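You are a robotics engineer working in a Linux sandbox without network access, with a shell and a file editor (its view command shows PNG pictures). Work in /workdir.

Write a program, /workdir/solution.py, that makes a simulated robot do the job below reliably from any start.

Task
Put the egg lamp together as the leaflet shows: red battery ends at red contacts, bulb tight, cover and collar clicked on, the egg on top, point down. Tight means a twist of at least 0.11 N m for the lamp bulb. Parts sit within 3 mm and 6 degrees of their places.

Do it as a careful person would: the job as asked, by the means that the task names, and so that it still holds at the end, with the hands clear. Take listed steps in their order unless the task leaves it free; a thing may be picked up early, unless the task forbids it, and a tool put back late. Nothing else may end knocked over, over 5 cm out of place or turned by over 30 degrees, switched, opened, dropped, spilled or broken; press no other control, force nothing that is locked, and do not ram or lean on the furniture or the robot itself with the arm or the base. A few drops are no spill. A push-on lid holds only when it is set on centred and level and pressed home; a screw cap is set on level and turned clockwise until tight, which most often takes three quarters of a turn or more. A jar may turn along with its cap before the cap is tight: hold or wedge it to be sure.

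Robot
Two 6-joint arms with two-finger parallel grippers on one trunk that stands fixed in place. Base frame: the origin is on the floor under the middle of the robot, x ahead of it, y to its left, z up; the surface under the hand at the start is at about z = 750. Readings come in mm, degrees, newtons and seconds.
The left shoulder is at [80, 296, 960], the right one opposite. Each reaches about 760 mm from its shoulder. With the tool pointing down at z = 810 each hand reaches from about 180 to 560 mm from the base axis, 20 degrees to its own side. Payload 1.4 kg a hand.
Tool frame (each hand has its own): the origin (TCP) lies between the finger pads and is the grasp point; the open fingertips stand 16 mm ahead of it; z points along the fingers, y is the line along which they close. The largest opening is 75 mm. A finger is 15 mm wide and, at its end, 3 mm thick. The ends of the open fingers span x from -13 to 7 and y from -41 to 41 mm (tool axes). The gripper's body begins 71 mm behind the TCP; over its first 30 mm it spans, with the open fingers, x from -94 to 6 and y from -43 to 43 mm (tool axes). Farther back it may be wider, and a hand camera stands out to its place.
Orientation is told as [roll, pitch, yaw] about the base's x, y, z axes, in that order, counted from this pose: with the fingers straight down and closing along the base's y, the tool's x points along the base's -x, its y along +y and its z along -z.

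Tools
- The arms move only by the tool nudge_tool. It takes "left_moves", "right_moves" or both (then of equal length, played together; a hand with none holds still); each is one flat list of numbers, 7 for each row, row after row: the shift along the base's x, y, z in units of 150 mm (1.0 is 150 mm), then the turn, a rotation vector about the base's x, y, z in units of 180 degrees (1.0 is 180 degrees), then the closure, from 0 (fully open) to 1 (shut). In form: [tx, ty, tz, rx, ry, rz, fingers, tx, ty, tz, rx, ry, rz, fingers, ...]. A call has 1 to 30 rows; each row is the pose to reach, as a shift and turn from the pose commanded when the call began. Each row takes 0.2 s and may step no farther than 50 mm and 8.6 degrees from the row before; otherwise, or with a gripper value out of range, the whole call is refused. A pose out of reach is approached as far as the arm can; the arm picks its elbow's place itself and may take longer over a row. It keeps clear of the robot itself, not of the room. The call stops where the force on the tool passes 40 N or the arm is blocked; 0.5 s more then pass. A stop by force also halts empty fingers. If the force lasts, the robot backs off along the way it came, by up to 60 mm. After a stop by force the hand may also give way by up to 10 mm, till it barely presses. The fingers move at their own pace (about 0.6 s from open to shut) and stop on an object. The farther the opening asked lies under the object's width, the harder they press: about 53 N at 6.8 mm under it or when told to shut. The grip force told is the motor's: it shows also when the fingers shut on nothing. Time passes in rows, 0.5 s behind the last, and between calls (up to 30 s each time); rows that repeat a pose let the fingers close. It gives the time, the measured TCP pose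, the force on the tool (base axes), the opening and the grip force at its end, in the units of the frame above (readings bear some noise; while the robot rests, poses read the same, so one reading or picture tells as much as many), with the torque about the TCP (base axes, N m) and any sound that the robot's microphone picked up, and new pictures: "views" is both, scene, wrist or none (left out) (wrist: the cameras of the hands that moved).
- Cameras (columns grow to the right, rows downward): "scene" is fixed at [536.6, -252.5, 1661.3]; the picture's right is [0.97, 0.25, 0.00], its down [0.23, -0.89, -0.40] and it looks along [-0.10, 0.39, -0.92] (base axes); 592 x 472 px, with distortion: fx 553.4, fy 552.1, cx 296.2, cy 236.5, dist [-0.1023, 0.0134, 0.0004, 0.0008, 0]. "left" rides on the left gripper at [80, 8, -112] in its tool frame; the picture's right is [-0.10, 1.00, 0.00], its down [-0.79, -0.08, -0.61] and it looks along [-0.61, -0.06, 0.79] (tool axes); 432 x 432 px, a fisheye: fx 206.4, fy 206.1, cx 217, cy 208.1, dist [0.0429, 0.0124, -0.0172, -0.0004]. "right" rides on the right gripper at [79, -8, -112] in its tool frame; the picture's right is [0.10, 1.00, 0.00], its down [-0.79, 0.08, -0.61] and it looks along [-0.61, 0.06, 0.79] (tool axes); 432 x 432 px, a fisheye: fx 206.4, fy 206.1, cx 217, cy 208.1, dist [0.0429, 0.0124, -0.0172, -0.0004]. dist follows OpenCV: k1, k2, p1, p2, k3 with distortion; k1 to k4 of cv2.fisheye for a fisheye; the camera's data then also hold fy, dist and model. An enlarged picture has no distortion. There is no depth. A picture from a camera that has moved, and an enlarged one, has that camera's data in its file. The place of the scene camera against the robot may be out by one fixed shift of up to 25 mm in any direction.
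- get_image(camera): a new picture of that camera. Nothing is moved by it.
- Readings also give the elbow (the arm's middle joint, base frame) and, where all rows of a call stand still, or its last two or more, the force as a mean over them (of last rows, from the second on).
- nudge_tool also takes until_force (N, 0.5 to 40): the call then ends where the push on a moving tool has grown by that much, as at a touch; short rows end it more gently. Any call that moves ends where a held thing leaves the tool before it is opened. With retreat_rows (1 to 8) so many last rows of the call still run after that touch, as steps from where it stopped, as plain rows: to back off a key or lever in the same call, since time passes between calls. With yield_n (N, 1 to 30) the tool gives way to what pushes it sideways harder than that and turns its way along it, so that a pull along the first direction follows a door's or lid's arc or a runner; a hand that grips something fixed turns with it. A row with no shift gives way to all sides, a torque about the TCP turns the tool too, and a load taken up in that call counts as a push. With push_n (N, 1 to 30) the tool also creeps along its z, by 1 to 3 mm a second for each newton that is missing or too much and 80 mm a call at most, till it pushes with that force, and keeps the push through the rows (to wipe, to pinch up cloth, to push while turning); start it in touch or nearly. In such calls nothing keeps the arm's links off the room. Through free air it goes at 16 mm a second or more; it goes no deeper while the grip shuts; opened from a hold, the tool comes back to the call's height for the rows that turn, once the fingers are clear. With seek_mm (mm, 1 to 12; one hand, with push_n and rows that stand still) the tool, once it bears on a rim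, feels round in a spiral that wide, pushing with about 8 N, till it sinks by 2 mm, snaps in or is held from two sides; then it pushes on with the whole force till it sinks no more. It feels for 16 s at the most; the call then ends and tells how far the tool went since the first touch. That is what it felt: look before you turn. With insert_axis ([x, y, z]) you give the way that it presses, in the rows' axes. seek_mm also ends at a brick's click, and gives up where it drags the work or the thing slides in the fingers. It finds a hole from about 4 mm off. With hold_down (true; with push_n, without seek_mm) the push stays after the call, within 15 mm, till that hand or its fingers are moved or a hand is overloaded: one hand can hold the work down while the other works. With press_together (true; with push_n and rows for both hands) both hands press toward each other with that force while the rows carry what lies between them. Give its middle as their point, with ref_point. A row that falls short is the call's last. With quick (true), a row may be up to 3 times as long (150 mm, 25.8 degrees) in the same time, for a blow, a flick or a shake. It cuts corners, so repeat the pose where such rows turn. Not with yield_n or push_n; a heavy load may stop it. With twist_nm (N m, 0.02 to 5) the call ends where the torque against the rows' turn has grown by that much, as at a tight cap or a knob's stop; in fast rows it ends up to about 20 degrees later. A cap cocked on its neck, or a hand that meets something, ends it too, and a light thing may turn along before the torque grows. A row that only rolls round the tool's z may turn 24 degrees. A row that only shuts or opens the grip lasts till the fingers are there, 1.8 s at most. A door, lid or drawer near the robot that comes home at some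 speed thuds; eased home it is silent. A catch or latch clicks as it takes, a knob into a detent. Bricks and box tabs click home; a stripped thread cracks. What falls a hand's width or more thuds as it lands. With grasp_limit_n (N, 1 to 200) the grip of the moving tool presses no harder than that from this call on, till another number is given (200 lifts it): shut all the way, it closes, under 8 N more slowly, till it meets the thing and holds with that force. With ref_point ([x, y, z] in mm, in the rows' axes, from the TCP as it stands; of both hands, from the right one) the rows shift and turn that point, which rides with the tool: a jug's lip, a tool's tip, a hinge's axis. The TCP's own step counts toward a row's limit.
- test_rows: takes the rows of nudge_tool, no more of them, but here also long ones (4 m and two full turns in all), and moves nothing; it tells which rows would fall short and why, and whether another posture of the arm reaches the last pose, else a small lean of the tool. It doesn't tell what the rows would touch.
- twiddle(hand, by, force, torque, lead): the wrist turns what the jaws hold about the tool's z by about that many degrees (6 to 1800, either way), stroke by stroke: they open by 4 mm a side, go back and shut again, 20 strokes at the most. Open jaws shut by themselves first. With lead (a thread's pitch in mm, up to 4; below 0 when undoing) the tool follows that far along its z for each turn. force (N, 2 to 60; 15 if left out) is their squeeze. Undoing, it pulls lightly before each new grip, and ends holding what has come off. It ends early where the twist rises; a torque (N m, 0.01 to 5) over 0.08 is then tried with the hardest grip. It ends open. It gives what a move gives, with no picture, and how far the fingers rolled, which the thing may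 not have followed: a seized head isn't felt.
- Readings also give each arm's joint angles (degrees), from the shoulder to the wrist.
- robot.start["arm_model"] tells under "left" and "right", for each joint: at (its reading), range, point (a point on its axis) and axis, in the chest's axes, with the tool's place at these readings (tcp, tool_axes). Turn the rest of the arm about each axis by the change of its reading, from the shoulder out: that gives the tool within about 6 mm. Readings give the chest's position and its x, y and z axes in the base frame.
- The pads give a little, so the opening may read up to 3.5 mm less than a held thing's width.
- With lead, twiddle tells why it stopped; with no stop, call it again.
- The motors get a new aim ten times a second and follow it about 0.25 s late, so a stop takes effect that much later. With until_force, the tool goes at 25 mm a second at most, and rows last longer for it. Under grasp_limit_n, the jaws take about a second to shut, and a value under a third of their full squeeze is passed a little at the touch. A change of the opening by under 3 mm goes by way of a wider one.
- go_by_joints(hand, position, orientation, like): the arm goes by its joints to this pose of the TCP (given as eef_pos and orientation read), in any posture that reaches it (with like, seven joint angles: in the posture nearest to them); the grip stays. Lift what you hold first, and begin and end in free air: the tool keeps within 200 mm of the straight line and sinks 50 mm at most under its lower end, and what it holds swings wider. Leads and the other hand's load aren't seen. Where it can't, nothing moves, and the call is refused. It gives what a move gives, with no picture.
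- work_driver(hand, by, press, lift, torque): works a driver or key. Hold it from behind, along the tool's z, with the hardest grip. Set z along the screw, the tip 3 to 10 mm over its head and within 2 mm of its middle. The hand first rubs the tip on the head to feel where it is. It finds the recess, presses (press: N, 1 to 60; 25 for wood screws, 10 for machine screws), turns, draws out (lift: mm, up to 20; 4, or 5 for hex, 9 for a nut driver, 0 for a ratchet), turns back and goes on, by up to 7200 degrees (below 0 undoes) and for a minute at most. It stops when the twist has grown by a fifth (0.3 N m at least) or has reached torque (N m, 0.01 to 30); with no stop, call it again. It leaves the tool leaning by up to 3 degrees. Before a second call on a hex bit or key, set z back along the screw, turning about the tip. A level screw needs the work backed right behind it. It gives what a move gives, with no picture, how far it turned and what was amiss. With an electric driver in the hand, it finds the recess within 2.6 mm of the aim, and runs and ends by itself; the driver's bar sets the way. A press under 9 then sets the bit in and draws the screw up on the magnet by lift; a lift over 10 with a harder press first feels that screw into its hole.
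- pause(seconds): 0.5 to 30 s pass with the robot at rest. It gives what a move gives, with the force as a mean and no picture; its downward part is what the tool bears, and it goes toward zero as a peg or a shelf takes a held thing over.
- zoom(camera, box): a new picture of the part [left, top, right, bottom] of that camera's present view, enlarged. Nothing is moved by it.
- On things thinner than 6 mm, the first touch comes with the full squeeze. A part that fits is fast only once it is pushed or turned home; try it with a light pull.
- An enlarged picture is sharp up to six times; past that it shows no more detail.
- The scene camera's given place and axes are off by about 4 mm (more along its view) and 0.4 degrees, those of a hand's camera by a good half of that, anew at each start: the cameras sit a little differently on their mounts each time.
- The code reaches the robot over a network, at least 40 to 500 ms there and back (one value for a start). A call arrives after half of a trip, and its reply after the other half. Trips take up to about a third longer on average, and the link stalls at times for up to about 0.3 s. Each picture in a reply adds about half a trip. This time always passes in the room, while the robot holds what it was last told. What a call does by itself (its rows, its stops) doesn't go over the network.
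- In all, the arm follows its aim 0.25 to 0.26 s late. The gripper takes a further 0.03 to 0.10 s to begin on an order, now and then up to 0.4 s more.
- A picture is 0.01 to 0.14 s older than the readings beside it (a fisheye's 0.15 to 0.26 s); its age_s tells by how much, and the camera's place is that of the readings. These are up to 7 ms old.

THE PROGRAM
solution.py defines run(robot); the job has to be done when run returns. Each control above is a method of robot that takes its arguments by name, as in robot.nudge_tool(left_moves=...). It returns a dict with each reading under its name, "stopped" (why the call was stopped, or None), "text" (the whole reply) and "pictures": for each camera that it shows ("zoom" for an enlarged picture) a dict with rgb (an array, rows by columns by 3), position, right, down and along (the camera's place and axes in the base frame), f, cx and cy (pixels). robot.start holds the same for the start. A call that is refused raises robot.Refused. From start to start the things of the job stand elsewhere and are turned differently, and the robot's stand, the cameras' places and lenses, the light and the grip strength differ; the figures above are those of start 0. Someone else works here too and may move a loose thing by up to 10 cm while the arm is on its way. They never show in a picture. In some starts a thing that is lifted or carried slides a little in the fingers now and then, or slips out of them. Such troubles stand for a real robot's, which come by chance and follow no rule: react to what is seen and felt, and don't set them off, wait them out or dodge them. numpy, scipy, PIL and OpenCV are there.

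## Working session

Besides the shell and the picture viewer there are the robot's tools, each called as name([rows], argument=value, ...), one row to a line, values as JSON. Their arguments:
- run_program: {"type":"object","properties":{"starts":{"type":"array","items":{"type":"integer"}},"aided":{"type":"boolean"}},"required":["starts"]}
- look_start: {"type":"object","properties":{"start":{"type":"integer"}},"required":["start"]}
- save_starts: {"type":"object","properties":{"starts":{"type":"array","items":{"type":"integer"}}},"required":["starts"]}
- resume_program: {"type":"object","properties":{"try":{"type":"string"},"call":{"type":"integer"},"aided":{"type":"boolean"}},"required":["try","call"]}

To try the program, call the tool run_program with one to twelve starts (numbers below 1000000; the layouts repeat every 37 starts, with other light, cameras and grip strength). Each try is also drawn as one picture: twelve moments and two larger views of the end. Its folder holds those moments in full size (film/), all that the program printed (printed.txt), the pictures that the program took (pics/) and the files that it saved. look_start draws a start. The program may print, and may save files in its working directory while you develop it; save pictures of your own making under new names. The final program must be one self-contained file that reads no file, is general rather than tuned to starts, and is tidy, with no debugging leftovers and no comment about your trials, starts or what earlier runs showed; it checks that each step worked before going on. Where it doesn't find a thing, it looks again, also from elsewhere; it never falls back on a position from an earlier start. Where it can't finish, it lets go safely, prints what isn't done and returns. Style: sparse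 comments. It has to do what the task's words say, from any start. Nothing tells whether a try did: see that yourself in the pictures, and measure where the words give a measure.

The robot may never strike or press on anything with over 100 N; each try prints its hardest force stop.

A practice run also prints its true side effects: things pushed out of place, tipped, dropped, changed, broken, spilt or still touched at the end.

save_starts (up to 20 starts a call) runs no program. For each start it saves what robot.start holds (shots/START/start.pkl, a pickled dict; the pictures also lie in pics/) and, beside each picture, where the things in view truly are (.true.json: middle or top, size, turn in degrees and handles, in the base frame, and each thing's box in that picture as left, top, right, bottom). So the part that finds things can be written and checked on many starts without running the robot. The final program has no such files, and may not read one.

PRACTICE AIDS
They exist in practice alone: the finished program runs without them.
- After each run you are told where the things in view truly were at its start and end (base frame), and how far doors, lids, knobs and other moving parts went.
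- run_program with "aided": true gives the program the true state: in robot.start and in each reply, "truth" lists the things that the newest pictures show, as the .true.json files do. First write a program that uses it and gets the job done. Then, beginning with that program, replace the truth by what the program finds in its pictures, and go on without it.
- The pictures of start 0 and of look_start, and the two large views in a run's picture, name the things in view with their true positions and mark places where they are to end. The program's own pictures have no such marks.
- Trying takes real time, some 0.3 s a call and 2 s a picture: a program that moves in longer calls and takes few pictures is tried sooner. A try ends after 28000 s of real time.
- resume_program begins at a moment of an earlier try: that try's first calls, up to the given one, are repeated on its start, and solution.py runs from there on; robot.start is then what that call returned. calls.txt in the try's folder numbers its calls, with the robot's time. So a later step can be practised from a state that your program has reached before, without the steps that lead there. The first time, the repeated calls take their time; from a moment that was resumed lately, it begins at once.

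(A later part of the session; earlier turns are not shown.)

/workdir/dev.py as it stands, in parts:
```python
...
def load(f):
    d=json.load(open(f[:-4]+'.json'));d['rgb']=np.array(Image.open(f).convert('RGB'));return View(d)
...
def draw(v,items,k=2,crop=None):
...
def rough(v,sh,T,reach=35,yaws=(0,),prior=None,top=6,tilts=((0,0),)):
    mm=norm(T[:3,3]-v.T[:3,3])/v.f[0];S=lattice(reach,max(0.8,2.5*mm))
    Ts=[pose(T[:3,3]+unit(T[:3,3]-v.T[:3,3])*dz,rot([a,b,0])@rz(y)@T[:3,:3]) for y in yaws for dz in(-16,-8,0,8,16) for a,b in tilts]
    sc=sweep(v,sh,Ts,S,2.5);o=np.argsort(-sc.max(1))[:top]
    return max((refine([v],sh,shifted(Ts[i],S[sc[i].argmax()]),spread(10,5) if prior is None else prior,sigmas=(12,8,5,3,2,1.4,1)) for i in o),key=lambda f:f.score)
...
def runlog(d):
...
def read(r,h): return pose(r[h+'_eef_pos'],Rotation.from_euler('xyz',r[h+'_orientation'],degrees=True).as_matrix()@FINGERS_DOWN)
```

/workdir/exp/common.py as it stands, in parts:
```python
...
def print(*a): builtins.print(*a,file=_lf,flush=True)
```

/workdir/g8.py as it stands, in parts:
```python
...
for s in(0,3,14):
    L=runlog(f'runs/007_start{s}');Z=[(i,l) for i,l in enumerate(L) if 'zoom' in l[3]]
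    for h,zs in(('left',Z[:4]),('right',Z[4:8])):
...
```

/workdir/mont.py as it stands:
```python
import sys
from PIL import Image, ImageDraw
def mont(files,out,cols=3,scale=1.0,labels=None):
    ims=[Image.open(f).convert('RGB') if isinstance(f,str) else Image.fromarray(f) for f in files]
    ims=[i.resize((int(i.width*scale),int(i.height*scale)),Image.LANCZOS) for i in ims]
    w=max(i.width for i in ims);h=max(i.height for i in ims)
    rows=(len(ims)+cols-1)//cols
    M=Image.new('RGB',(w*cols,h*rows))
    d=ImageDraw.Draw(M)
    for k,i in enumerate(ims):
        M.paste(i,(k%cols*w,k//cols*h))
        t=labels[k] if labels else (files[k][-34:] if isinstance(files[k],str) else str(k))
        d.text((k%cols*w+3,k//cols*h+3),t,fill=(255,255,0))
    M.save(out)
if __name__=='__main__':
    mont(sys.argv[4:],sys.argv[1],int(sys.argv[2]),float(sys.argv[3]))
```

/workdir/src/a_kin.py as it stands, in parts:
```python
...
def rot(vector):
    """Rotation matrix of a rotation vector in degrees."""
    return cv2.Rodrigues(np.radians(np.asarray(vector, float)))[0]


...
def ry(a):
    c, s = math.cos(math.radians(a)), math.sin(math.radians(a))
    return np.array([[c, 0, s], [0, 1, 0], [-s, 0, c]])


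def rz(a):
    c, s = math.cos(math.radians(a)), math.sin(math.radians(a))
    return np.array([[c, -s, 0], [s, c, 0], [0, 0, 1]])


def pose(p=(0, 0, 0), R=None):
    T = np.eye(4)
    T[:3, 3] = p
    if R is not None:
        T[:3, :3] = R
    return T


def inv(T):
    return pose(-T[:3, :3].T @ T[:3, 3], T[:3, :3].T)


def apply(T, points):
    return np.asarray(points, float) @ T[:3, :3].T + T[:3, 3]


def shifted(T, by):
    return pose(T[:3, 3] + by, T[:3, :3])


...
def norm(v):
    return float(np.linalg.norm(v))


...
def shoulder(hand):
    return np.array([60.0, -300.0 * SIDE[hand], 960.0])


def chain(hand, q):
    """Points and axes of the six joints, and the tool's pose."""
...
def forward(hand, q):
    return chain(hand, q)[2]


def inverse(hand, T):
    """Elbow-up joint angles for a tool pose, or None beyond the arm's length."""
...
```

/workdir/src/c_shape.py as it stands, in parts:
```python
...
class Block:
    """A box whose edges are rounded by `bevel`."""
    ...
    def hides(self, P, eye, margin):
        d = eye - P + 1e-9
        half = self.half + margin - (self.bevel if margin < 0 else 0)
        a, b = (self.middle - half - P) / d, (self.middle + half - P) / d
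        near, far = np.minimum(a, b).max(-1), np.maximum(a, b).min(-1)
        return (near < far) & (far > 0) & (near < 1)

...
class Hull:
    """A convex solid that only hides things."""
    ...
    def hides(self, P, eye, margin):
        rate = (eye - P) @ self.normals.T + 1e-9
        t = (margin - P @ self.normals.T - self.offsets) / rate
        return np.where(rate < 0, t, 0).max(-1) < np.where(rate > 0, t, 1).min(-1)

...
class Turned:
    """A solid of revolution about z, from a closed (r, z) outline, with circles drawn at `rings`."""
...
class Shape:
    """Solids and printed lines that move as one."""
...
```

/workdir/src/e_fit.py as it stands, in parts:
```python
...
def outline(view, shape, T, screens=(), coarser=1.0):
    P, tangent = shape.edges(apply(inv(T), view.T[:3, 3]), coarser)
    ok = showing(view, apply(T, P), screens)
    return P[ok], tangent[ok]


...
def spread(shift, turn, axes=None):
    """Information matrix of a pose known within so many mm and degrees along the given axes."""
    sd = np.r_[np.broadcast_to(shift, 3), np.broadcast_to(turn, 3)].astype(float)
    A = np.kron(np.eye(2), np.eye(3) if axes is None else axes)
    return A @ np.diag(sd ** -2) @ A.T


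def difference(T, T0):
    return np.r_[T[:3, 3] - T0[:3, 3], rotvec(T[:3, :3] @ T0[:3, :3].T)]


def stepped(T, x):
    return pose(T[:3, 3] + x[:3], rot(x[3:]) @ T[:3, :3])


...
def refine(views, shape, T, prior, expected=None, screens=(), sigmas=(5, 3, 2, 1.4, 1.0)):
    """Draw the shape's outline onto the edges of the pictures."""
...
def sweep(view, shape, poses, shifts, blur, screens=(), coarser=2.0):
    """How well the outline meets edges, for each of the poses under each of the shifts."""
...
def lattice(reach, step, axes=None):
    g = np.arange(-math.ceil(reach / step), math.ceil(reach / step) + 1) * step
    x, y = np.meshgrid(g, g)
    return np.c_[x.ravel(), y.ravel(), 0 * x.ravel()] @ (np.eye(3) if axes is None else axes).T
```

View /workdir/tmp/a.png

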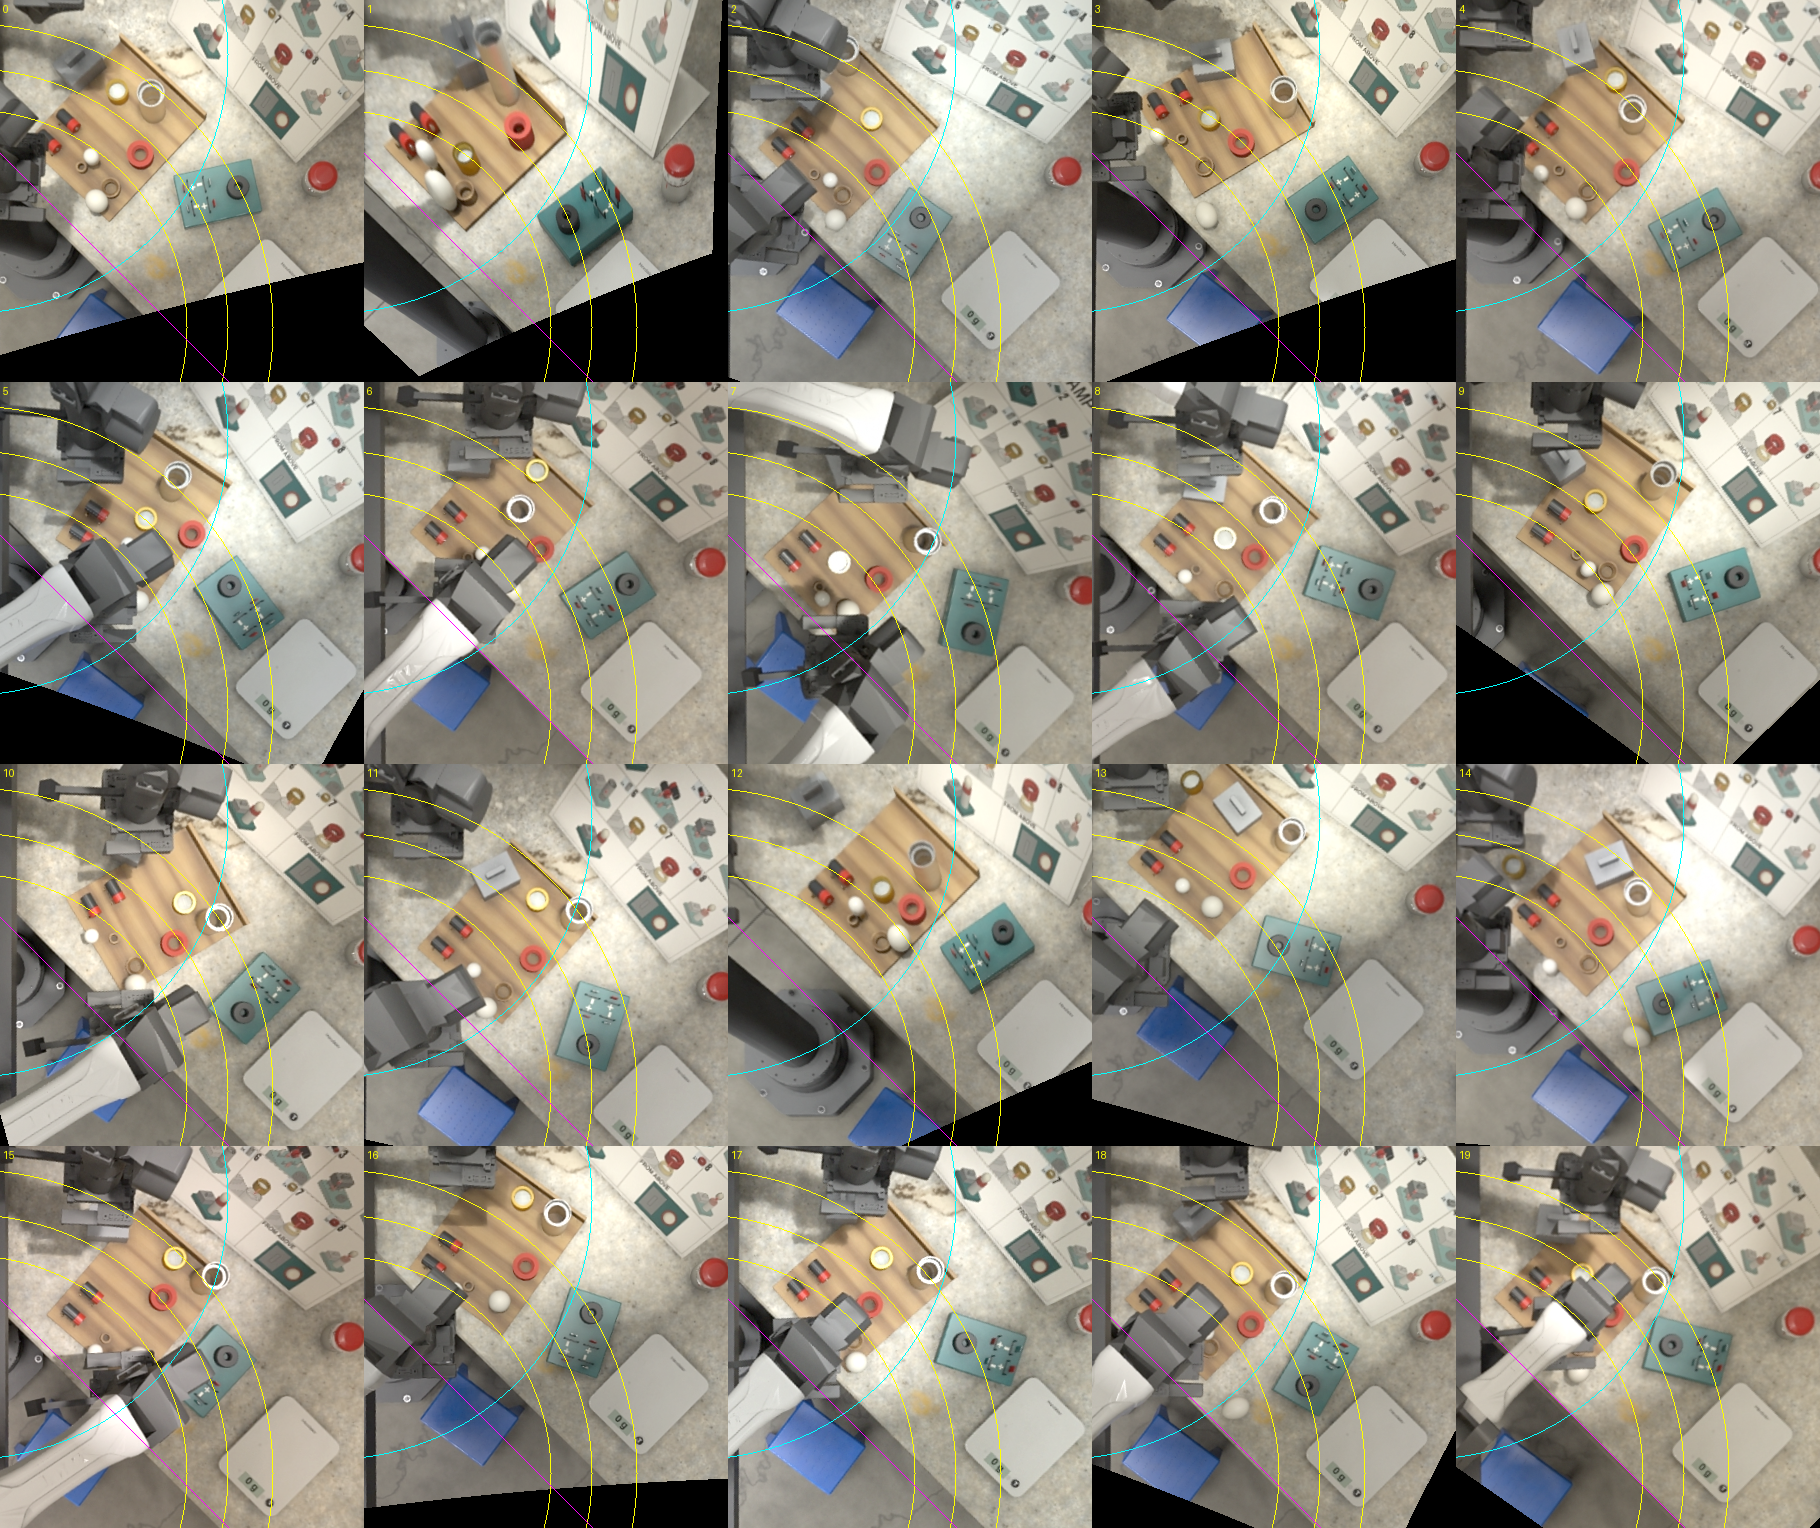

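```bash
cd /workdir; cat > src/d_parts.py <<'E'


# ---------------------------------------------------------------- the things, in mm about their middles

TABLE = 750.0
BOARD_TOP = 8.0
PLATE = 25.6
SOCKET = np.array([42.0, 0, 0])
BOSS_TOP = 44.4
BAY_X, BAY_Y = -42.3, 22.1


def base_shape():
    solids = [Block((-85, -57.5, 0), (85, 57.5, PLATE), 2.5),
              Turned([(7.5, PLATE), (23.7, PLATE), (23.7, 41), (21.7, BOSS_TOP), (9.4, BOSS_TOP), (7.5, 41.4)],
                     [(21.7, BOSS_TOP), (9.4, BOSS_TOP)], SOCKET)]
    lines = []
    for bay in (1, -1):
        y = bay * BAY_Y
        minus, plus = np.array([BAY_X + bay * 8.1, y + 4.2, PLATE]), np.array([BAY_X - bay * 8.1, y, PLATE])
        for end in (1, -1):
            solids.append(Block((BAY_X + end * 26.7, y - 6.9, PLATE), (BAY_X + end * 28.9, y + 6.9, 48), drawn=end != bay))
            x = BAY_X + end * 17.1
            solids.append(Block((x - 1.6, y - 14, PLATE), (x + 1.6, y + 14, PLATE + 0.7)))
            lines.append([minus + (-5, end * 2.7, 0), minus + (5, end * 2.7, 0)])
            lines.append([minus + (end * 5.3, -2, 0), minus + (end * 5.3, 2, 0)])
            for side in (1, -1):
                solids.append(Block((x - 1.6, y + side * 14, PLATE), (x + 1.6, y + side * 16.4, 39)))
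                lines.append([plus + (side * 2, 1.07 + end * 1.43, 0), plus + (side * 5.5, 1.07 + end * 1.43, 0)])
                lines.append([plus + (end * 1.43, side * 2, 0), plus + (end * 1.43, side * 5.5, 0)])
    return Shape(solids, lines, 3.0)


def board_shape():
    return Shape([Block((-125, -155, 0), (125, 155, BOARD_TOP), 0.6), Block((-125, 147.4, BOARD_TOP), (125, 155, 30), 0.6),
                  Turned([(7, 8), (10.5, 8), (10.5, 20), (7, 20)], [(10.5, 20), (7, 20)], (5, -110, 0)),
                  Turned([(14, 8), (20.5, 8), (20.5, 21), (17.5, 21), (14, 17)], [(20.5, 21), (17.5, 21)], (80, -100, 0))], step=4.0)


def egg_shape():
    t = np.linspace(0, np.pi, 41)
    return Shape([Turned(np.c_[22.46 * np.sin(t) * (1 + 0.108 * np.cos(t)), 31 * np.cos(t)])])


SHAPES = {
    "base": base_shape(),
    "board": board_shape(),
    "egg": egg_shape(),
    "collar": Shape([Turned([(28, -11), (28, 11), (18.1, 11), (12.5, 5), (12.5, 1), (24.3, 1), (24.3, -11)], [(28, 11), (18.1, 11), (12.5, 5)])]),
    "lens": Shape([Turned([(23.5, -11), (23.5, 11), (18.15, 11), (18.15, 0.1), (0, 0.1), (0, -11)], [(23.5, 11), (18.15, 11), (18.15, 0.1)])]),
    "chimney": Shape([Turned([(27, -39), (27, 39), (25.5, 39), (24.3, 35), (24.3, 28), (19, 28), (19, 25), (24.5, 25), (24.5, -39)], [(27, 39), (19, 28)])]),
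    "battery": Shape([Turned([(0, -25), (13, -25), (13, 23.2), (0, 23.2)], [(13, -25), (13, 7.5), (13, 23.2)])]),
    "bulb": Shape([Turned([(0, -26.5), (5.6, -26.5), (6.63, -25), (6.63, -8.2), (0, -8.2)]),
                   Turned([(0, -8.2), (6.9, -8.2), (15, 3.1), (15, 18), (11.3, 24.85), (0, 26.5)])], step=1.5),
    "cover": Shape([Block((-33.5, -43.5, -26), (33.5, 43.5, 7.8), 1.0), Block((-5.8, -20.3, 6), (5.8, 20.3, 26), 2.0)]),
}

FINGER = [(16, -7, 3.0), (-10.8, -28, 7.8), (-47, -66, 22.9), (-71, -90, 23.5)]


def hand_shape(width):
    """The gripper in the tool's frame; only the fingers' sharp edges are drawn."""
    w = width / 2
    solids, lines = [Block((-94, -50, -150), (8, 50, -66), drawn=False)], []
    for s in (1, -1):
        for pair in zip(FINGER, FINGER[1:]):
            solids.append(Hull([(x, s * (w + y), z) for z, back, thick in pair for x, y in ((6, 0), (6, thick), (back, 0), (back, 0.4 * thick))]))
    return Shape(solids, lines)


def finger_edges(width):
    w, lines = width / 2, []
    for s in (1, -1):
        lines += [[(6, s * (w + 3.1), 15), (6, s * (w + 7.8), -10.8)], [(6, s * (w + 7.8), -10.8), (6, s * (w + 22.9), -47)],
                  [(5, s * w, 16), (-7, s * w, 16)], [(-7, s * w, 16), (-18, s * w, 0)]]
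        lines += [[(6, s * (w + 0.2), 16), (6, s * (w + 2.3), 16)]] * 3
    return Shape([], lines)
E
cat > g9.py <<'E'
from dev import *
class Group:
    def __init__(s,items): s.items=items
    def edges(s,eye,coarser=1):
        Ps=[];Ts=[]
        for sh,T in s.items:
            P,t=sh.edges(apply(inv(T),eye),coarser);P=apply(T,P);t=t@T[:3,:3].T;ok=np.ones(len(P),bool)
            for s2,T2 in s.items:
                if T2 is not T: ok&=~s2.hides(apply(inv(T2),P),apply(inv(T2),eye),-.5)
            Ps.append(P[ok]);Ts.append(t[ok])
        return np.concatenate(Ps),np.concatenate(Ts)
out=[];ims=[]
for s in(0,3,14):
    L=runlog(f'runs/007_start{s}');Z=[(i,l) for i,l in enumerate(L) if 'zoom' in l[3]]
    for h,zs in(('left',Z[:4]),('right',Z[4:8])):
        i,l=zs[0];r=L[i-1][2];v=load(l[3]['zoom']);v.T=inv(read(r,h))@v.T
        Fm=rough(v,finger_edges(75),pose(),reach=8,prior=spread(4,.05));M=inv(Fm.T)@v.T;print(s,h,'mount',Fm.score,difference(Fm.T,pose()))
        for n,kw,r,V in [l for l in L if h in l[3]][:12 if h=='left' else 16]:
            items=[]
            for t in r['truth']:
                k=t['name'].split()[-1]
                if k in('base','board'): items.append((SHAPES[k],pose(t['centre'][:2]+[750],rz(t['yaw']))))
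                elif k=='battery': items.append((SHAPES[k],pose(t['centre'],rz(t['yaw'])@ry(90))))
                elif k in SHAPES and t['tilt']<2: items.append((SHAPES[k],pose(t['centre'],rz(t['yaw']))))
            sh=Group(items);v=load(V[h]);v.T=read(r,h)@M;v.screens=[(hand_shape(r[h+'_width']),read(r,h))];c=v.T[:3,3]
            P,tg=outline(v,sh,pose(),v.screens,2)
            class Fx:
                def edges(s,eye,coarser=1):return P,tg
            Ts=[shifted(pose(c,rot([a,b_,y]))@pose(-c),[0,0,dz]) for a in(-4,0,4) for b_ in(-4,0,4) for y in(-9,-6,-3,0,3,6,9) for dz in(-20,-10,0,10,20)]
            S=lattice(33,3);sc=sweep(v,Fx(),Ts,S,2.5);o=np.argsort(-sc.max(1))[:4]
            F=max((refine([v],Fx(),shifted(Ts[i],S[sc[i].argmax()]),spread(200,10),sigmas=(6,4,3,2,1.4,1)) for i in o),key=lambda f:f.score)
            fits=[]
            for shp,T in items:
                k=[k for k in SHAPES if SHAPES[k] is shp][0]
                scr=[(a,F.T@b) for a,b in items if b is not T and a is not SHAPES['board']]
                f=refine([v],shp,F.T@T,spread(2,1),screens=scr,sigmas=(2,1.4,1));fits.append((k,T,f.T,f.information,f.score,f.count))
            print('  ',round(F.score,2),[(f[0][:3],round(f[4],2)) for f in fits],flush=True)
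            out.append((s,h,r,v.T,fits))
            if len(out)%11==2: ims.append(draw(v,[(SHAPES[f[0]],f[2]) for f in fits],2,480))
pickle.dump(out,open('tmp/allfits.pkl','wb'));mont(ims,'tmp/a.png',4)
E
time OMP_NUM_THREADS=1 python3 g9.py | cut -c1-30 | tr '\n' ' ' | sed 's/\[(.[a-z]*., [0-9.]*), ([^ ]* *[0-9.]*//g'
```

```text
0 left mount 0.845757757137411    0.76             right mount 0.86657101793224    0.71                 left mount 0.842804156393140    0.74             right mount 0.89276962329752    0.78                 left mount 0.86428476195664    0.79             right mount 0.8626220096689    0.71                
real	3m9.255s
user	3m30.023s
sys	0m14.687s
```

View /workdir/tmp/a.png

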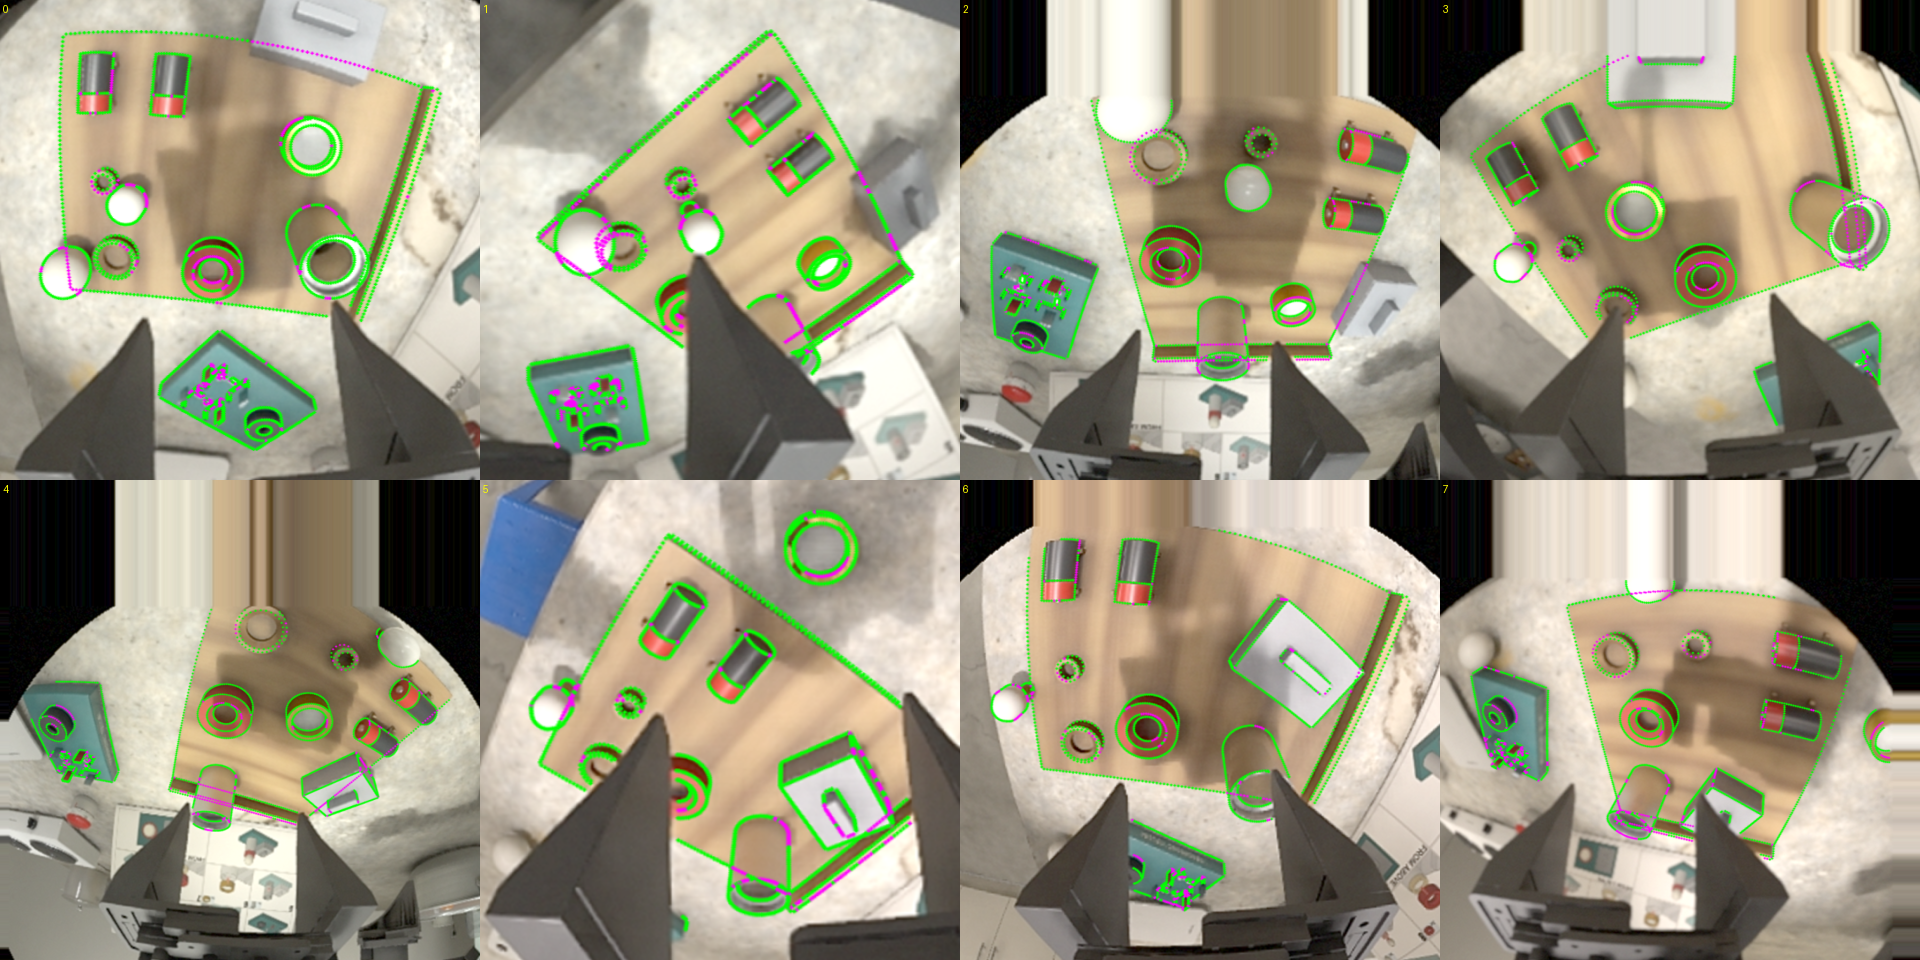

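```bash
cd /workdir; cat > g10.py <<'E'
from dev import *
D=pickle.load(open('tmp/allfits.pkl','rb'))
def carry(p,c):
    A=np.eye(6);r=(p-c)*math.pi/180;A[:3,3:]=[[0,r[2],-r[1]],[-r[2],0,r[0]],[r[1],-r[0],0]];return A
out=[]
for s in(0,3,14):
    O=[d for d in D if d[0]==s];keys={};X=[];C=[]
    def key(f):
        for i,(k,T) in enumerate(X):
            if k==f[0] and norm(T[:3,3]-f[1][:3,3])<4:return i
        X.append((f[0],f[1]));return len(X)-1
    M=[(i,key(f),inv(d[3])@f[2],np.kron(np.eye(2),d[3][:3,:3]).T@f[3]@np.kron(np.eye(2),d[3][:3,:3])) for i,d in enumerate(O) for f in d[4] if f[4]>.55]
    for d in O:
        f=max(d[4],key=lambda f:f[4]*f[5]);C.append(f[1]@inv(f[2])@d[3])
    X0=[T for k,T in X];Xs=list(X0);n=len(C);N=6*(n+len(X))
    for it in range(8):
        H=np.eye(N)*1e-4;g=np.zeros(N);chi=[]
        for j,(T,T0) in enumerate(zip(Xs,X0)):
            a=slice(6*(n+j),6*(n+j+1));P=spread(.4,[.05,.05,.4]);H[a,a]+=P;g[a]-=P@difference(T,T0)
        for i,j,Z,W in M:
            B=np.kron(np.eye(2),C[i][:3,:3]);W=B@W@B.T;e=difference(C[i]@Z,Xs[j]);c2=e@W@e;chi.append(c2);W=W/(1+(it>2)*c2/20)
            J=np.c_[-carry(Xs[j][:3,3],C[i][:3,3]),np.eye(6)];ix=np.r_[6*i:6*i+6,6*(n+j):6*(n+j+1)]
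            H[np.ix_(ix,ix)]+=J.T@W@J;g[ix]+=J.T@W@e
        x=np.linalg.solve(H,g).reshape(-1,6);C=[stepped(c,d) for c,d in zip(C,x)];Xs=[stepped(c,d) for c,d in zip(Xs,x[n:])]
    print(s,np.percentile(chi,[50,90,99]))
    for (k,T0),T in zip(X,Xs):print('  ',k,T0[:3,3],difference(T,T0))
    S=np.linalg.inv(H)
    for i,d in enumerate(O): out.append((s,d[1],d[2],d[3],C[i],S[6*i:6*i+6,6*i:6*i+6]))
pickle.dump(out,open('tmp/cams.pkl','wb'))
E
OMP_NUM_THREADS=1 python3 g10.py
cat > g11.py <<'E'
from dev import *
D=pickle.load(open('tmp/cams.pkl','rb'))
def grav(h,q):
    P,A,T=chain(h,q);m=[(P[1]+P[2])/2,(P[2]+P[3])/2,P[4],(P[4]+T[:3,3])/2-T[:3,0]*10];w=[1.2,1,.8,.7]
    return np.array([sum(np.cross(m[k]-P[j],[0,0,-9.8e-3*w[k]])@A[j] for k in range(min(j-1,3),4)) for j in range(1,6)])
for name,sd in dict(off=dict(),wshift=dict(ws=20),wsg=dict(ws=20,g=1),all=dict(ws=20,ts=20,g=1,wr=2)).items():
  print(name)
  for s in(0,3,14):
    for h in('left','right'):
        O=[d for d in D if d[0]==s and d[1]==h]
        M=inv(read(O[0][2],h))@O[0][3]
        Q=[inverse(h,read(d[2],h)) for d in O];G=[grav(h,q) for q in Q]
        Ws=[np.linalg.cholesky(np.linalg.inv(d[5]+np.diag([.3]*3+[.1]*3)**2)).T for d in O]
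        def res(x,raw=False):
            R=[]
            for d,q,g,W in zip(O,Q,G,Ws):
                C=pose(shoulder(h)+x[12:15],rot([x[20],x[21],0]))@pose(-shoulder(h))@forward(h,q+x[:6]+np.r_[0,g*x[15:20]])@stepped(M,x[6:12])
                R.append(difference(d[4]@inv(M),C@inv(M)) if raw else W@difference(d[4],C))
            if raw:return np.array(R)
            return np.r_[np.concatenate(R),x/S]
        S=np.r_[[4]*6,[sd.get('ts',.5)]*3,[.3]*3,[sd.get('ws',.01)]*3,[sd.get('g',.001)]*5,[sd.get('wr',.001)]*2]
        o=optimize.least_squares(res,np.zeros(22),x_scale=S,loss='soft_l1',f_scale=3);x=o.x
        print(' ',s,h,round(o.cost),x[:6].round(1),'m',x[6:9].round(1),*(['w',x[12:15].round(1)] if 'ws' in sd else[]),*(['g',x[15:20]] if 'g' in sd else[]),'rms',np.sqrt((res(x,True)**2).mean(0)))
        if name=='wshift' and s==0 and h=='right': print(np.c_[res(x,True),np.array(Q).round()])
E
OMP_NUM_THREADS=1 python3 g11.py
```

```text
0 [0.62 2.58 8.58]
   base [619. -14. 750.] [ 0.62  0.13  0.75 -0.02 -0.    0.01]
   battery [261.  97. 774.] [ 0.08  0.25 -0.06 -0.   -0.   -0.09]
   battery [302. 141. 774.] [ 0.3  -0.04  0.03 -0.   -0.   -0.05]
   chimney [482. 169. 797.] [ 0.13 -0.16 -0.61 -0.01 -0.01  0.01]
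   lens [406. 205. 769.] [-0.02 -0.02  0.58 -0.    0.   -0.  ]
   egg [365. -34. 789.] [-0.12  0.04 -0.15 -0.    0.    0.  ]
   bulb [355.  58. 784.] [ 0.12 -0.37 -0.41  0.    0.    0.  ]
   collar [455.  70. 769.] [-0.59 -0.2   0.05 -0.    0.01  0.  ]
   board [400. 128. 750.] [-0.52  0.37 -0.18  0.04  0.04 -0.35]
3 [0.74 3.31 8.2 ]
   base [658. -38. 750.] [-0.06  0.51  0.47 -0.04  0.   -0.01]
   battery [282. 160. 774.] [-0.06 -0.32 -0.17  0.    0.   -0.07]
   battery [333. 191. 774.] [-0.01  0.2  -0.12  0.    0.   -0.01]
   chimney [553. 169. 797.] [ 0.56 -0.6  -0.53 -0.02 -0.01  0.01]
   lens [392. 135. 769.] [-0.19  0.21  0.45 -0.    0.   -0.  ]
   cover [400. 258. 784.] [ 0.38 -0.01  0.27  0.04 -0.01  0.07]
   bulb [289.  87. 784.] [-0.1  -0.27 -0.37  0.    0.    0.  ]
   collar [462.  83. 769.] [-0.32  0.19  0.06 -0.    0.01  0.  ]
   board [424. 154. 750.] [-0.21  0.09 -0.07  0.03  0.03 -0.25]
14 [ 0.98  4.42 10.42]
   base [ 646. -102.  750.] [ 0.1  -0.17  0.71 -0.02  0.04  0.18]
   battery [320.  72. 774.] [ 0.32  0.08 -0.14 -0.   -0.   -0.  ]
   battery [363. 115. 774.] [-0.32 -0.58 -0.14 -0.   -0.    0.05]
   chimney [554. 101. 797.] [-0.27  0.06 -1.01 -0.01 -0.02 -0.  ]
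   lens [283. 181. 761.] [ 0.17  0.39  1.03 -0.   -0.   -0.  ]
   cover [491. 179. 784.] [ 0.26 -0.12  0.02  0.05 -0.02  0.34]
   bulb [367. -39. 776.] [ 0.17  0.13 -0.33 -0.   -0.    0.  ]
   collar [472.  38. 769.] [ 0.14  0.11  0.15 -0.    0.01  0.  ]
   board [460.  99. 750.] [-0.58  0.09 -0.28  0.   -0.03 -0.02]
off
  0 left 52 [ 0.7  0.7 -1.1  0.7  1.5 -1.4] m [-0.1 -0.1 -1.2] rms [0.85 1.06 0.49 0.13 0.15 0.17]
  0 right 2408 [  0.7  -9.   16.3 -12.9  -0.7   6.7] m [ 6.7  1.  -1. ] rms [ 9.81 10.56 14.27  1.38  2.07  0.28]
  3 left 171 [ 1.7 -2.1  2.9 -3.5  2.1 -0.7] m [ 0.8  0.6 -1. ] rms [1.1  1.77 2.65 0.25 0.33 0.15]
  3 right 752 [  2.4  -6.2  13.7 -13.4   1.8  -0.3] m [ -0.6   0.3 -11.3] rms [3.47 7.74 3.8  0.5  0.5  0.23]
  14 left 54 [-0.   0.4 -0.6  0.6  0.2 -0.8] m [-0.1 -0.  -0.9] rms [0.83 0.82 0.69 0.17 0.11 0.18]
  14 right 245 [-0.6  3.3 -5.4  5.2  0.3  0.2] m [1.  0.1 0.7] rms [1.47 2.78 2.03 0.22 0.24 0.18]
wshift
  0 left 38 [ 0.1  0.5  0.8 -0.9  1.5 -1.8] m [ 0.2 -0.2 -0.9] w [-0.7 -4.6  7. ] rms [0.62 0.68 0.53 0.09 0.11 0.17]
  0 right 1301 [-1.3  1.3 -8.   0.4 -1.1  3.9] m [ 1.1  0.2 -0.3] w [-33.5  -0.5 -26.5] rms [ 6.67  4.3  13.1   1.22  1.98  0.16]
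[[  1.14  -1.11  -0.07  -0.05  -0.06  -0.07  43.    14.    89.    77.    90.    42.  ]
 [  1.44   3.47  -0.89  -0.11  -0.13   0.1   45.    53.    29.    84.    89.    -1.  ]
 [ -0.65  -1.56  -0.83  -0.06  -0.05   0.03  45.    60.    30.    75.    90.     0.  ]
 [  1.45   1.15   0.08  -0.28   0.06  -0.22  51.    57.    36.    74.    91.   -43.  ]
 [  1.07   1.94  -0.29  -0.46   0.04  -0.37  53.    50.    47.    78.    92.   -92.  ]
 [ -1.58  -0.94  -0.92  -0.17  -0.1    0.13  45.    60.    30.    76.    90.    -1.  ]
 [ -0.29  -0.6    0.32  -0.21   0.04   0.07  39.    58.    35.    75.    89.    44.  ]
 [  0.72   0.58   1.22  -0.1    0.04  -0.    37.    50.    46.    78.    89.    92.  ]
 [  1.28   0.3    0.73  -0.17  -0.09  -0.07  45.    39.    59.    62.    90.     1.  ]
 [ 11.63   6.26  19.1    1.67  -3.1   -0.22  32.    58.    35.    75.    67.   -13.  ]
 [ -0.84  -0.69  -2.27  -0.22   0.08   0.23  58.    64.    21.    82.   113.    12.  ]
 [ -1.01  -1.17  -0.79  -0.19  -0.12   0.02  45.    59.    31.    75.    91.     1.  ]
 [  3.79   2.35  33.1    2.93  -5.38  -0.22  27.    65.    24.    63.    90.    -0.  ]
 [-23.02 -15.06 -35.5   -3.38   4.92  -0.11  35.    56.    42.    58.    92.   -73.  ]
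 [ -3.26   0.45   3.35   0.65   0.08   0.19  19.    58.    39.    60.    87.    72.  ]
 [ -2.77  -0.72   2.3    0.3   -0.14  -0.06  27.    47.    59.    39.    90.     1.  ]]
  3 left 39 [ 0.2  0.3  1.  -4.2  2.  -1.7] m [ 0.4 -0.  -0.2] w [-13.5  -4.8  10.1] rms [0.74 0.5  0.66 0.14 0.17 0.15]
  3 right 121 [-0.8  0.7 -3.7 -3.2  1.  -3.3] m [ 0.3  0.  -1.4] w [-34.2   9.  -12. ] rms [1.54 1.36 0.57 0.24 0.16 0.14]
  14 left 46 [-0.3  0.3  0.6 -0.4  0.2 -1. ] m [ 0.3 -0.1 -0.4] w [-0.5 -2.4  4.9] rms [0.66 0.73 0.68 0.15 0.11 0.18]
  14 right 179 [-0.1  1.5 -5.5  7.2  0.3  0.7] m [ 0.9  0.1 -0.8] w [  8.8  -0.1 -16.6] rms [1.58 1.71 1.56 0.2  0.24 0.17]
wsg
  0 left 35 [ 0.1  0.1  0.  -0.6  1.5 -1.8] m [ 0.2 -0.2 -0.5] w [-0.2 -4.8  5.8] g [0.02 0.12 0.27 0.64 0.02] rms [0.53 0.7  0.5  0.11 0.09 0.17]
  0 right 1280 [-1.   1.8 -2.3 -1.4 -1.1  4.1] m [ 1.3  0.1 -0.3] w [-33.7  -3.6 -19.2] g [-0.02 -0.88  1.26 -2.11  0.06] rms [ 6.58  4.08 13.14  1.18  2.03  0.18]
  3 left 38 [ 0.2  0.1 -0.1 -3.8  2.  -1.7] m [ 0.3 -0.1 -0.1] w [-13.5  -5.    8.3] g [ 0.02  0.14  0.18 -0.19  0.2 ] rms [0.7  0.55 0.63 0.13 0.17 0.15]
  3 right 114 [-0.7 -0.5  0.5 -4.1  1.  -3.2] m [ 0.3  0.1 -1.2] w [-33.3   8.7 -10.9] g [ 0.06 -0.62  0.84 -0.02  0.37] rms [1.47 1.4  0.46 0.25 0.18 0.14]
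  14 left 45 [-0.3  0.4 -1.2 -0.3  0.2 -1. ] m [ 0.3 -0.1 -0.3] w [-0.7 -2.3  4.9] g [-0.    0.32 -0.14  0.2  -0.05] rms [0.65 0.73 0.64 0.15 0.11 0.18]
  14 right 174 [-0.   1.6 -3.3  6.5  0.3  0.8] m [ 1.1  0.1 -0.4] w [  9.2  -1.  -15.1] g [-0.01 -0.35  0.78  0.35 -0.26] rms [1.45 1.7  1.49 0.22 0.25 0.16]
all
  0 left 25 [ 0.2  0.   1.  -0.4  1.2 -1.9] m [ 0.1 -0.2 -4.2] w [ 0.5 -3.8  0.7] g [ 0.01 -0.12  0.16 -0.25 -0.02] rms [0.35 0.58 0.44 0.06 0.09 0.16]
  0 right 1230 [-1.1  5.  -6.1 -1.7 -2.   4.3] m [ 1.8 -0.5 -0. ] w [-34.   -5.6 -15.2] g [-0.06 -0.17  0.81 -0.39  1.  ] rms [ 6.6   4.24 12.8   1.15  1.99  0.24]
  3 left 24 [ 0.4  0.5  1.2 -3.8  1.5 -1.5] m [ 0.4  0.4 -1. ] w [-12.6  -3.2   7.2] g [ 0.   -0.11  0.26 -0.1   0.2 ] rms [0.62 0.59 0.3  0.11 0.14 0.13]
  3 right 81 [-1.   1.2 -0.4 -3.9  0.6 -3.4] m [ 0.1 -0.  -5.9] w [-33.5  10.5 -14.2] g [ 0.07 -0.49  0.21  0.57  0.66] rms [1.35 1.27 0.34 0.21 0.17 0.14]
  14 left 29 [-0.2  1.  -0.7 -0.1 -0.4 -0.9] m [ 0.3  0.3 -2.2] w [ 0.8 -0.8  1.3] g [ 0.01  0.21 -0.15  0.54 -0.01] rms [0.57 0.63 0.35 0.11 0.08 0.16]
  14 right 161 [-0.1  2.4 -4.7  6.7  0.   0.6] m [ 1.3  0.2 -1.2] w [  9.   -0.4 -15.8] g [-0.01 -0.1   0.5   0.82 -0.11] rms [1.47 1.72 1.43 0.21 0.25 0.17]
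```

```bash
cd /workdir; cat > g11.py <<'E'
from dev import *
D=pickle.load(open('tmp/cams.pkl','rb'))
def grav(h,q):
    P,A,T=chain(h,q);m=[(P[1]+P[2])/2,(P[2]+P[3])/2,P[4],(P[4]+T[:3,3])/2-T[:3,0]*10];w=[1.2,1,.8,.7]
    return np.array([sum(np.cross(m[k]-P[j],[0,0,-9.8e-3*w[k]])@A[j] for k in range(min(j-1,3),4)) for j in range(1,6)])
for name,sd in dict(wshift=dict(ws=20),gain=dict(ws=20,k=.02),wsg=dict(ws=20,g=1),ts=dict(ws=20,ts=20),tr=dict(ws=20,tr=3),wr=dict(ws=20,wr=2)).items():
  print(name)
  for s in(0,3,14):
    for h in('right',):
        O=[d for d in D if d[0]==s and d[1]==h]
        if s==0:O=[o for i,o in enumerate(O) if i not in(9,12,13)]
        M=inv(read(O[0][2],h))@O[0][3]
        Q=[inverse(h,read(d[2],h)) for d in O];G=[grav(h,q) for q in Q];G=G-np.mean(G,0);q0=np.mean(Q,0)
        Ws=[np.linalg.cholesky(np.linalg.inv(d[5]+np.diag([.3]*3+[.1]*3)**2)).T for d in O]
        def res(x,raw=False):
            R=[]
            for d,q,g,W in zip(O,Q,G,Ws):
                C=pose(shoulder(h)+x[12:15],rot([x[20],x[21],0]))@pose(-shoulder(h))@forward(h,q+x[:6]+np.r_[0,g*x[15:20]]+(q-q0)*x[22:])@stepped(M,x[6:12])
                R.append(difference(d[4]@inv(M),C@inv(M)) if raw else W@difference(d[4],C))
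            if raw:return np.array(R)
            return np.r_[np.concatenate(R),x/S]
        S=np.r_[[4]*6,[sd.get('ts',.5)]*3,[sd.get('tr',.3)]*3,[sd.get('ws',.01)]*3,[sd.get('g',.001)]*5,[sd.get('wr',.001)]*2,[sd.get('k',1e-5)]*6]
        o=optimize.least_squares(res,np.zeros(28),x_scale=S,loss='soft_l1',f_scale=2);x=o.x
        print(' ',s,h,round(o.cost),x[:6].round(1),'m',x[6:12].round(1),*(['w',x[12:15].round(1)] if 'ws' in sd else[]),*(['g',x[15:20]] if 'g' in sd else[]),*(['k',x[22:]*100] if 'k' in sd else[]),'rms',np.sqrt((res(x,True)**2).mean(0)))
        if name=='wshift' and s: print(np.c_[res(x,True),np.array(Q).round()])
E
OMP_NUM_THREADS=1 python3 g11.py
```

```text
wshift
  0 right 106 [-1.1  1.8 -9.1  0.9 -1.1  3.8] m [ 1.  -0.1 -0.4 -0.1  0.   0.1] w [-33.5  -1.6 -26.9] rms [1.56 1.34 1.53 0.24 0.13 0.15]
  3 right 105 [-0.8  0.7 -3.7 -3.2  1.  -3.3] m [ 0.2  0.  -1.2 -0.3 -0.  -0. ] w [-34.2   8.8 -11.9] rms [1.57 1.37 0.57 0.24 0.16 0.14]
[[  1.74  -0.26   0.41   0.05  -0.3   -0.1   47.    22.    78.    80.    90.    46.  ]
 [  0.32   3.24   0.63   0.06  -0.09   0.05  44.    46.    43.    71.    89.    -1.  ]
 [  0.95  -0.56   0.31  -0.06   0.08   0.    45.    56.    39.    64.    90.    -0.  ]
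 [ -0.37   0.24  -0.28  -0.2   -0.19  -0.15  51.    56.    40.    66.    92.   -44.  ]
 [  0.91  -0.52  -0.74  -0.04  -0.16  -0.22  53.    55.    37.    78.    92.   -93.  ]
 [ -0.78   0.84  -0.28  -0.28   0.04   0.22  45.    56.    39.    65.    90.    -0.  ]
 [ -0.37  -0.15   0.02  -0.1   -0.06   0.19  39.    55.    41.    65.    89.    45.  ]
 [  0.11  -0.43   0.06   0.07   0.1    0.21  37.    56.    34.    80.    89.    92.  ]
 [  1.52   0.12  -0.59   0.04  -0.03  -0.13  45.    53.    36.    71.    90.     1.  ]
 [ -1.6   -2.16  -0.11  -0.08   0.05  -0.09  32.    57.    36.    69.    66.   -13.  ]
 [  0.17   1.68  -0.91  -0.22   0.02   0.2   58.    56.    38.    67.   114.    12.  ]
 [  1.3   -0.88  -0.41  -0.18  -0.04  -0.03  45.    56.    39.    65.    91.     1.  ]
 [ -1.56  -0.14   0.96   0.42  -0.22  -0.11  24.    55.    46.    44.    90.     0.  ]
 [ -1.05  -0.29   0.36   0.49  -0.05   0.09  31.    59.    39.    55.    93.   -73.  ]
 [ -3.12   2.94   1.21  -0.12  -0.33   0.09  16.    58.    43.    53.    86.    72.  ]
 [ -3.7   -0.93  -0.13   0.51  -0.24  -0.13  24.    59.    36.    51.    89.     1.  ]]
  14 right 150 [-0.1  1.4 -5.6  7.3  0.3  0.7] m [ 0.9  0.1 -0.7 -0.1 -0.2 -0.1] w [  8.9   0.1 -17.1] rms [1.59 1.72 1.55 0.21 0.24 0.17]
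[[  1.85  -2.55  -1.56   0.17  -0.02   0.15  44.    17.    85.    77.    90.    44.  ]
 [  2.13   3.47   1.45   0.05  -0.26   0.08  38.    53.    29.    80.    90.    -0.  ]
 [ -0.89  -2.56  -0.94   0.1   -0.04  -0.14  38.    65.    20.    77.    90.    -0.  ]
 [  1.2    1.77   1.57  -0.28  -0.08   0.    45.    61.    28.    75.    92.   -44.  ]
 [ -0.19  -0.55  -0.43  -0.15  -0.01  -0.2   47.    52.    44.    76.    92.   -92.  ]
 [ -1.79  -0.1   -0.45   0.13  -0.22   0.17  38.    65.    19.    77.    90.    -1.  ]
 [  1.03   0.5   -0.09  -0.17   0.1    0.09  32.    61.    30.    75.    88.    44.  ]
 [  0.46   0.49   0.42   0.13  -0.05   0.19  30.    52.    43.    76.    89.    92.  ]
 [  1.94   0.17   0.16   0.03  -0.08  -0.17  38.    48.    44.    68.    90.     0.  ]
 [ -0.2   -0.67   0.99  -0.01  -0.29  -0.22  25.    51.    47.    63.    66.   -13.  ]
 [  0.17   0.77  -1.    -0.05   0.26   0.39  51.    53.    45.    64.   114.    13.  ]
 [ -2.75  -3.35  -4.72  -0.6    0.67  -0.03  38.    65.    20.    76.    90.     1.  ]
 [ -0.18  -0.08   0.16   0.12  -0.16  -0.15  19.    57.    37.    56.    90.    -0.  ]
 [ -0.24   0.94   0.85   0.05   0.27   0.08  26.    63.    28.    69.    92.   -72.  ]
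 [ -0.29   1.74   2.16  -0.15   0.28  -0.09  11.    60.    34.    66.    87.    72.  ]
 [ -3.74  -1.43  -0.31   0.26  -0.1   -0.09  18.    46.    61.    39.    89.     0.  ]]
gain
  0 right 96 [-1.1  2.  -7.5 -0.9 -1.1  3.8] m [ 0.9 -0.1 -0.2 -0.1 -0.   0.1] w [-36.4  -3.5 -18.3] k [-1.3  -0.88 -1.06 -0.56 -0.74  0.08] rms [1.08 1.3  1.61 0.28 0.12 0.18]
  3 right 83 [-0.8  0.4 -0.4 -6.2  0.9 -3.2] m [ 0.1  0.1 -0.5 -0.2 -0.  -0.1] w [-35.8   7.3   0.5] k [-0.86 -1.13 -1.99 -0.09 -0.66 -0.13] rms [1.16 1.32 0.44 0.24 0.13 0.15]
  14 right 145 [-0.1  1.6 -5.5  7.1  0.3  0.7] m [ 0.8  0.1 -0.3 -0.1 -0.2 -0.1] w [  8.6  -0.5 -15.5] k [-0.34 -0.09 -0.18 -0.75 -0.83 -0.09] rms [1.45 1.7  1.57 0.23 0.24 0.16]
wsg
  0 right 92 [-0.9  1.8 -7.8 -0.3 -1.   4. ] m [ 1.5 -0.1 -0.3 -0.1 -0.1  0.1] w [-33.2  -3.6 -21.5] g [-0.   -1.02  1.25 -0.35 -0.17] rms [1.35 1.28 0.98 0.26 0.16 0.16]
  3 right 99 [-0.7  0.2 -2.5 -3.9  1.  -3.2] m [ 0.2  0.1 -1.2 -0.2 -0.  -0.1] w [-33.3   8.8 -10.5] g [ 0.08 -0.65  0.81 -0.04  0.3 ] rms [1.48 1.41 0.46 0.25 0.18 0.14]
  14 right 146 [-0.   1.4 -5.2  7.   0.3  0.8] m [ 1.   0.1 -0.4 -0.1 -0.2 -0.1] w [  9.2  -0.6 -15.7] g [-0.01 -0.3   0.69  0.38 -0.2 ] rms [1.47 1.71 1.49 0.22 0.24 0.16]
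ts
  0 right 102 [-1.2  1.5 -9.2  1.4 -1.1  3.8] m [ 1.1 -0.2 -3.9 -0.1 -0.1  0. ] w [-32.    0.7 -32.9] rms [1.19 1.46 1.63 0.26 0.11 0.16]
  3 right 96 [-0.8  0.5 -3.7 -3.   1.  -3.3] m [ 0.1 -0.  -5.5 -0.2 -0.  -0. ] w [-32.2  10.2 -17.3] rms [1.3  1.33 0.7  0.24 0.16 0.14]
  14 right 145 [-0.1  1.3 -5.5  7.4  0.3  0.6] m [ 1.   0.4 -2.8 -0.1 -0.2  0. ] w [  9.9   0.6 -20.1] rms [1.49 1.71 1.54 0.21 0.24 0.16]
tr
  0 right 106 [-1.1  1.8 -9.1  0.9 -1.   3.8] m [ 1.  -0.  -0.4 -0.2  0.   0.2] w [-33.5  -1.6 -26.8] rms [1.56 1.33 1.55 0.24 0.13 0.15]
  3 right 105 [-0.8  0.6 -3.7 -3.2  1.  -3.3] m [ 0.2 -0.  -1.2 -0.3 -0.  -0.1] w [-34.2   8.9 -12. ] rms [1.56 1.37 0.57 0.24 0.16 0.14]
  14 right 150 [-0.1  1.4 -5.6  7.3  0.3  0.8] m [ 0.9 -0.  -0.7 -0.1 -0.2 -0.2] w [  8.9   0.2 -17.1] rms [1.58 1.72 1.55 0.21 0.24 0.17]
wr
  0 right 79 [-1.   3.3 -8.2 -0.3 -1.9  4.1] m [ 1.3 -0.4 -0.6 -0.1 -0.1  0.3] w [-33.   -5.1 -20.9] rms [1.7  1.03 0.79 0.11 0.14 0.17]
  3 right 87 [-0.9  2.5 -3.4 -3.9  0.7 -3.3] m [ 0.2 -0.1 -1.2 -0.3 -0.   0. ] w [-35.7   7.7  -7.6] rms [1.55 1.37 0.42 0.23 0.2  0.15]
  14 right 144 [-0.2  2.2 -5.4  7.   0.1  0.6] m [ 1.   0.1 -0.8 -0.1 -0.2 -0.1] w [  8.3  -0.1 -15.5] rms [1.6  1.74 1.46 0.21 0.25 0.18]
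```

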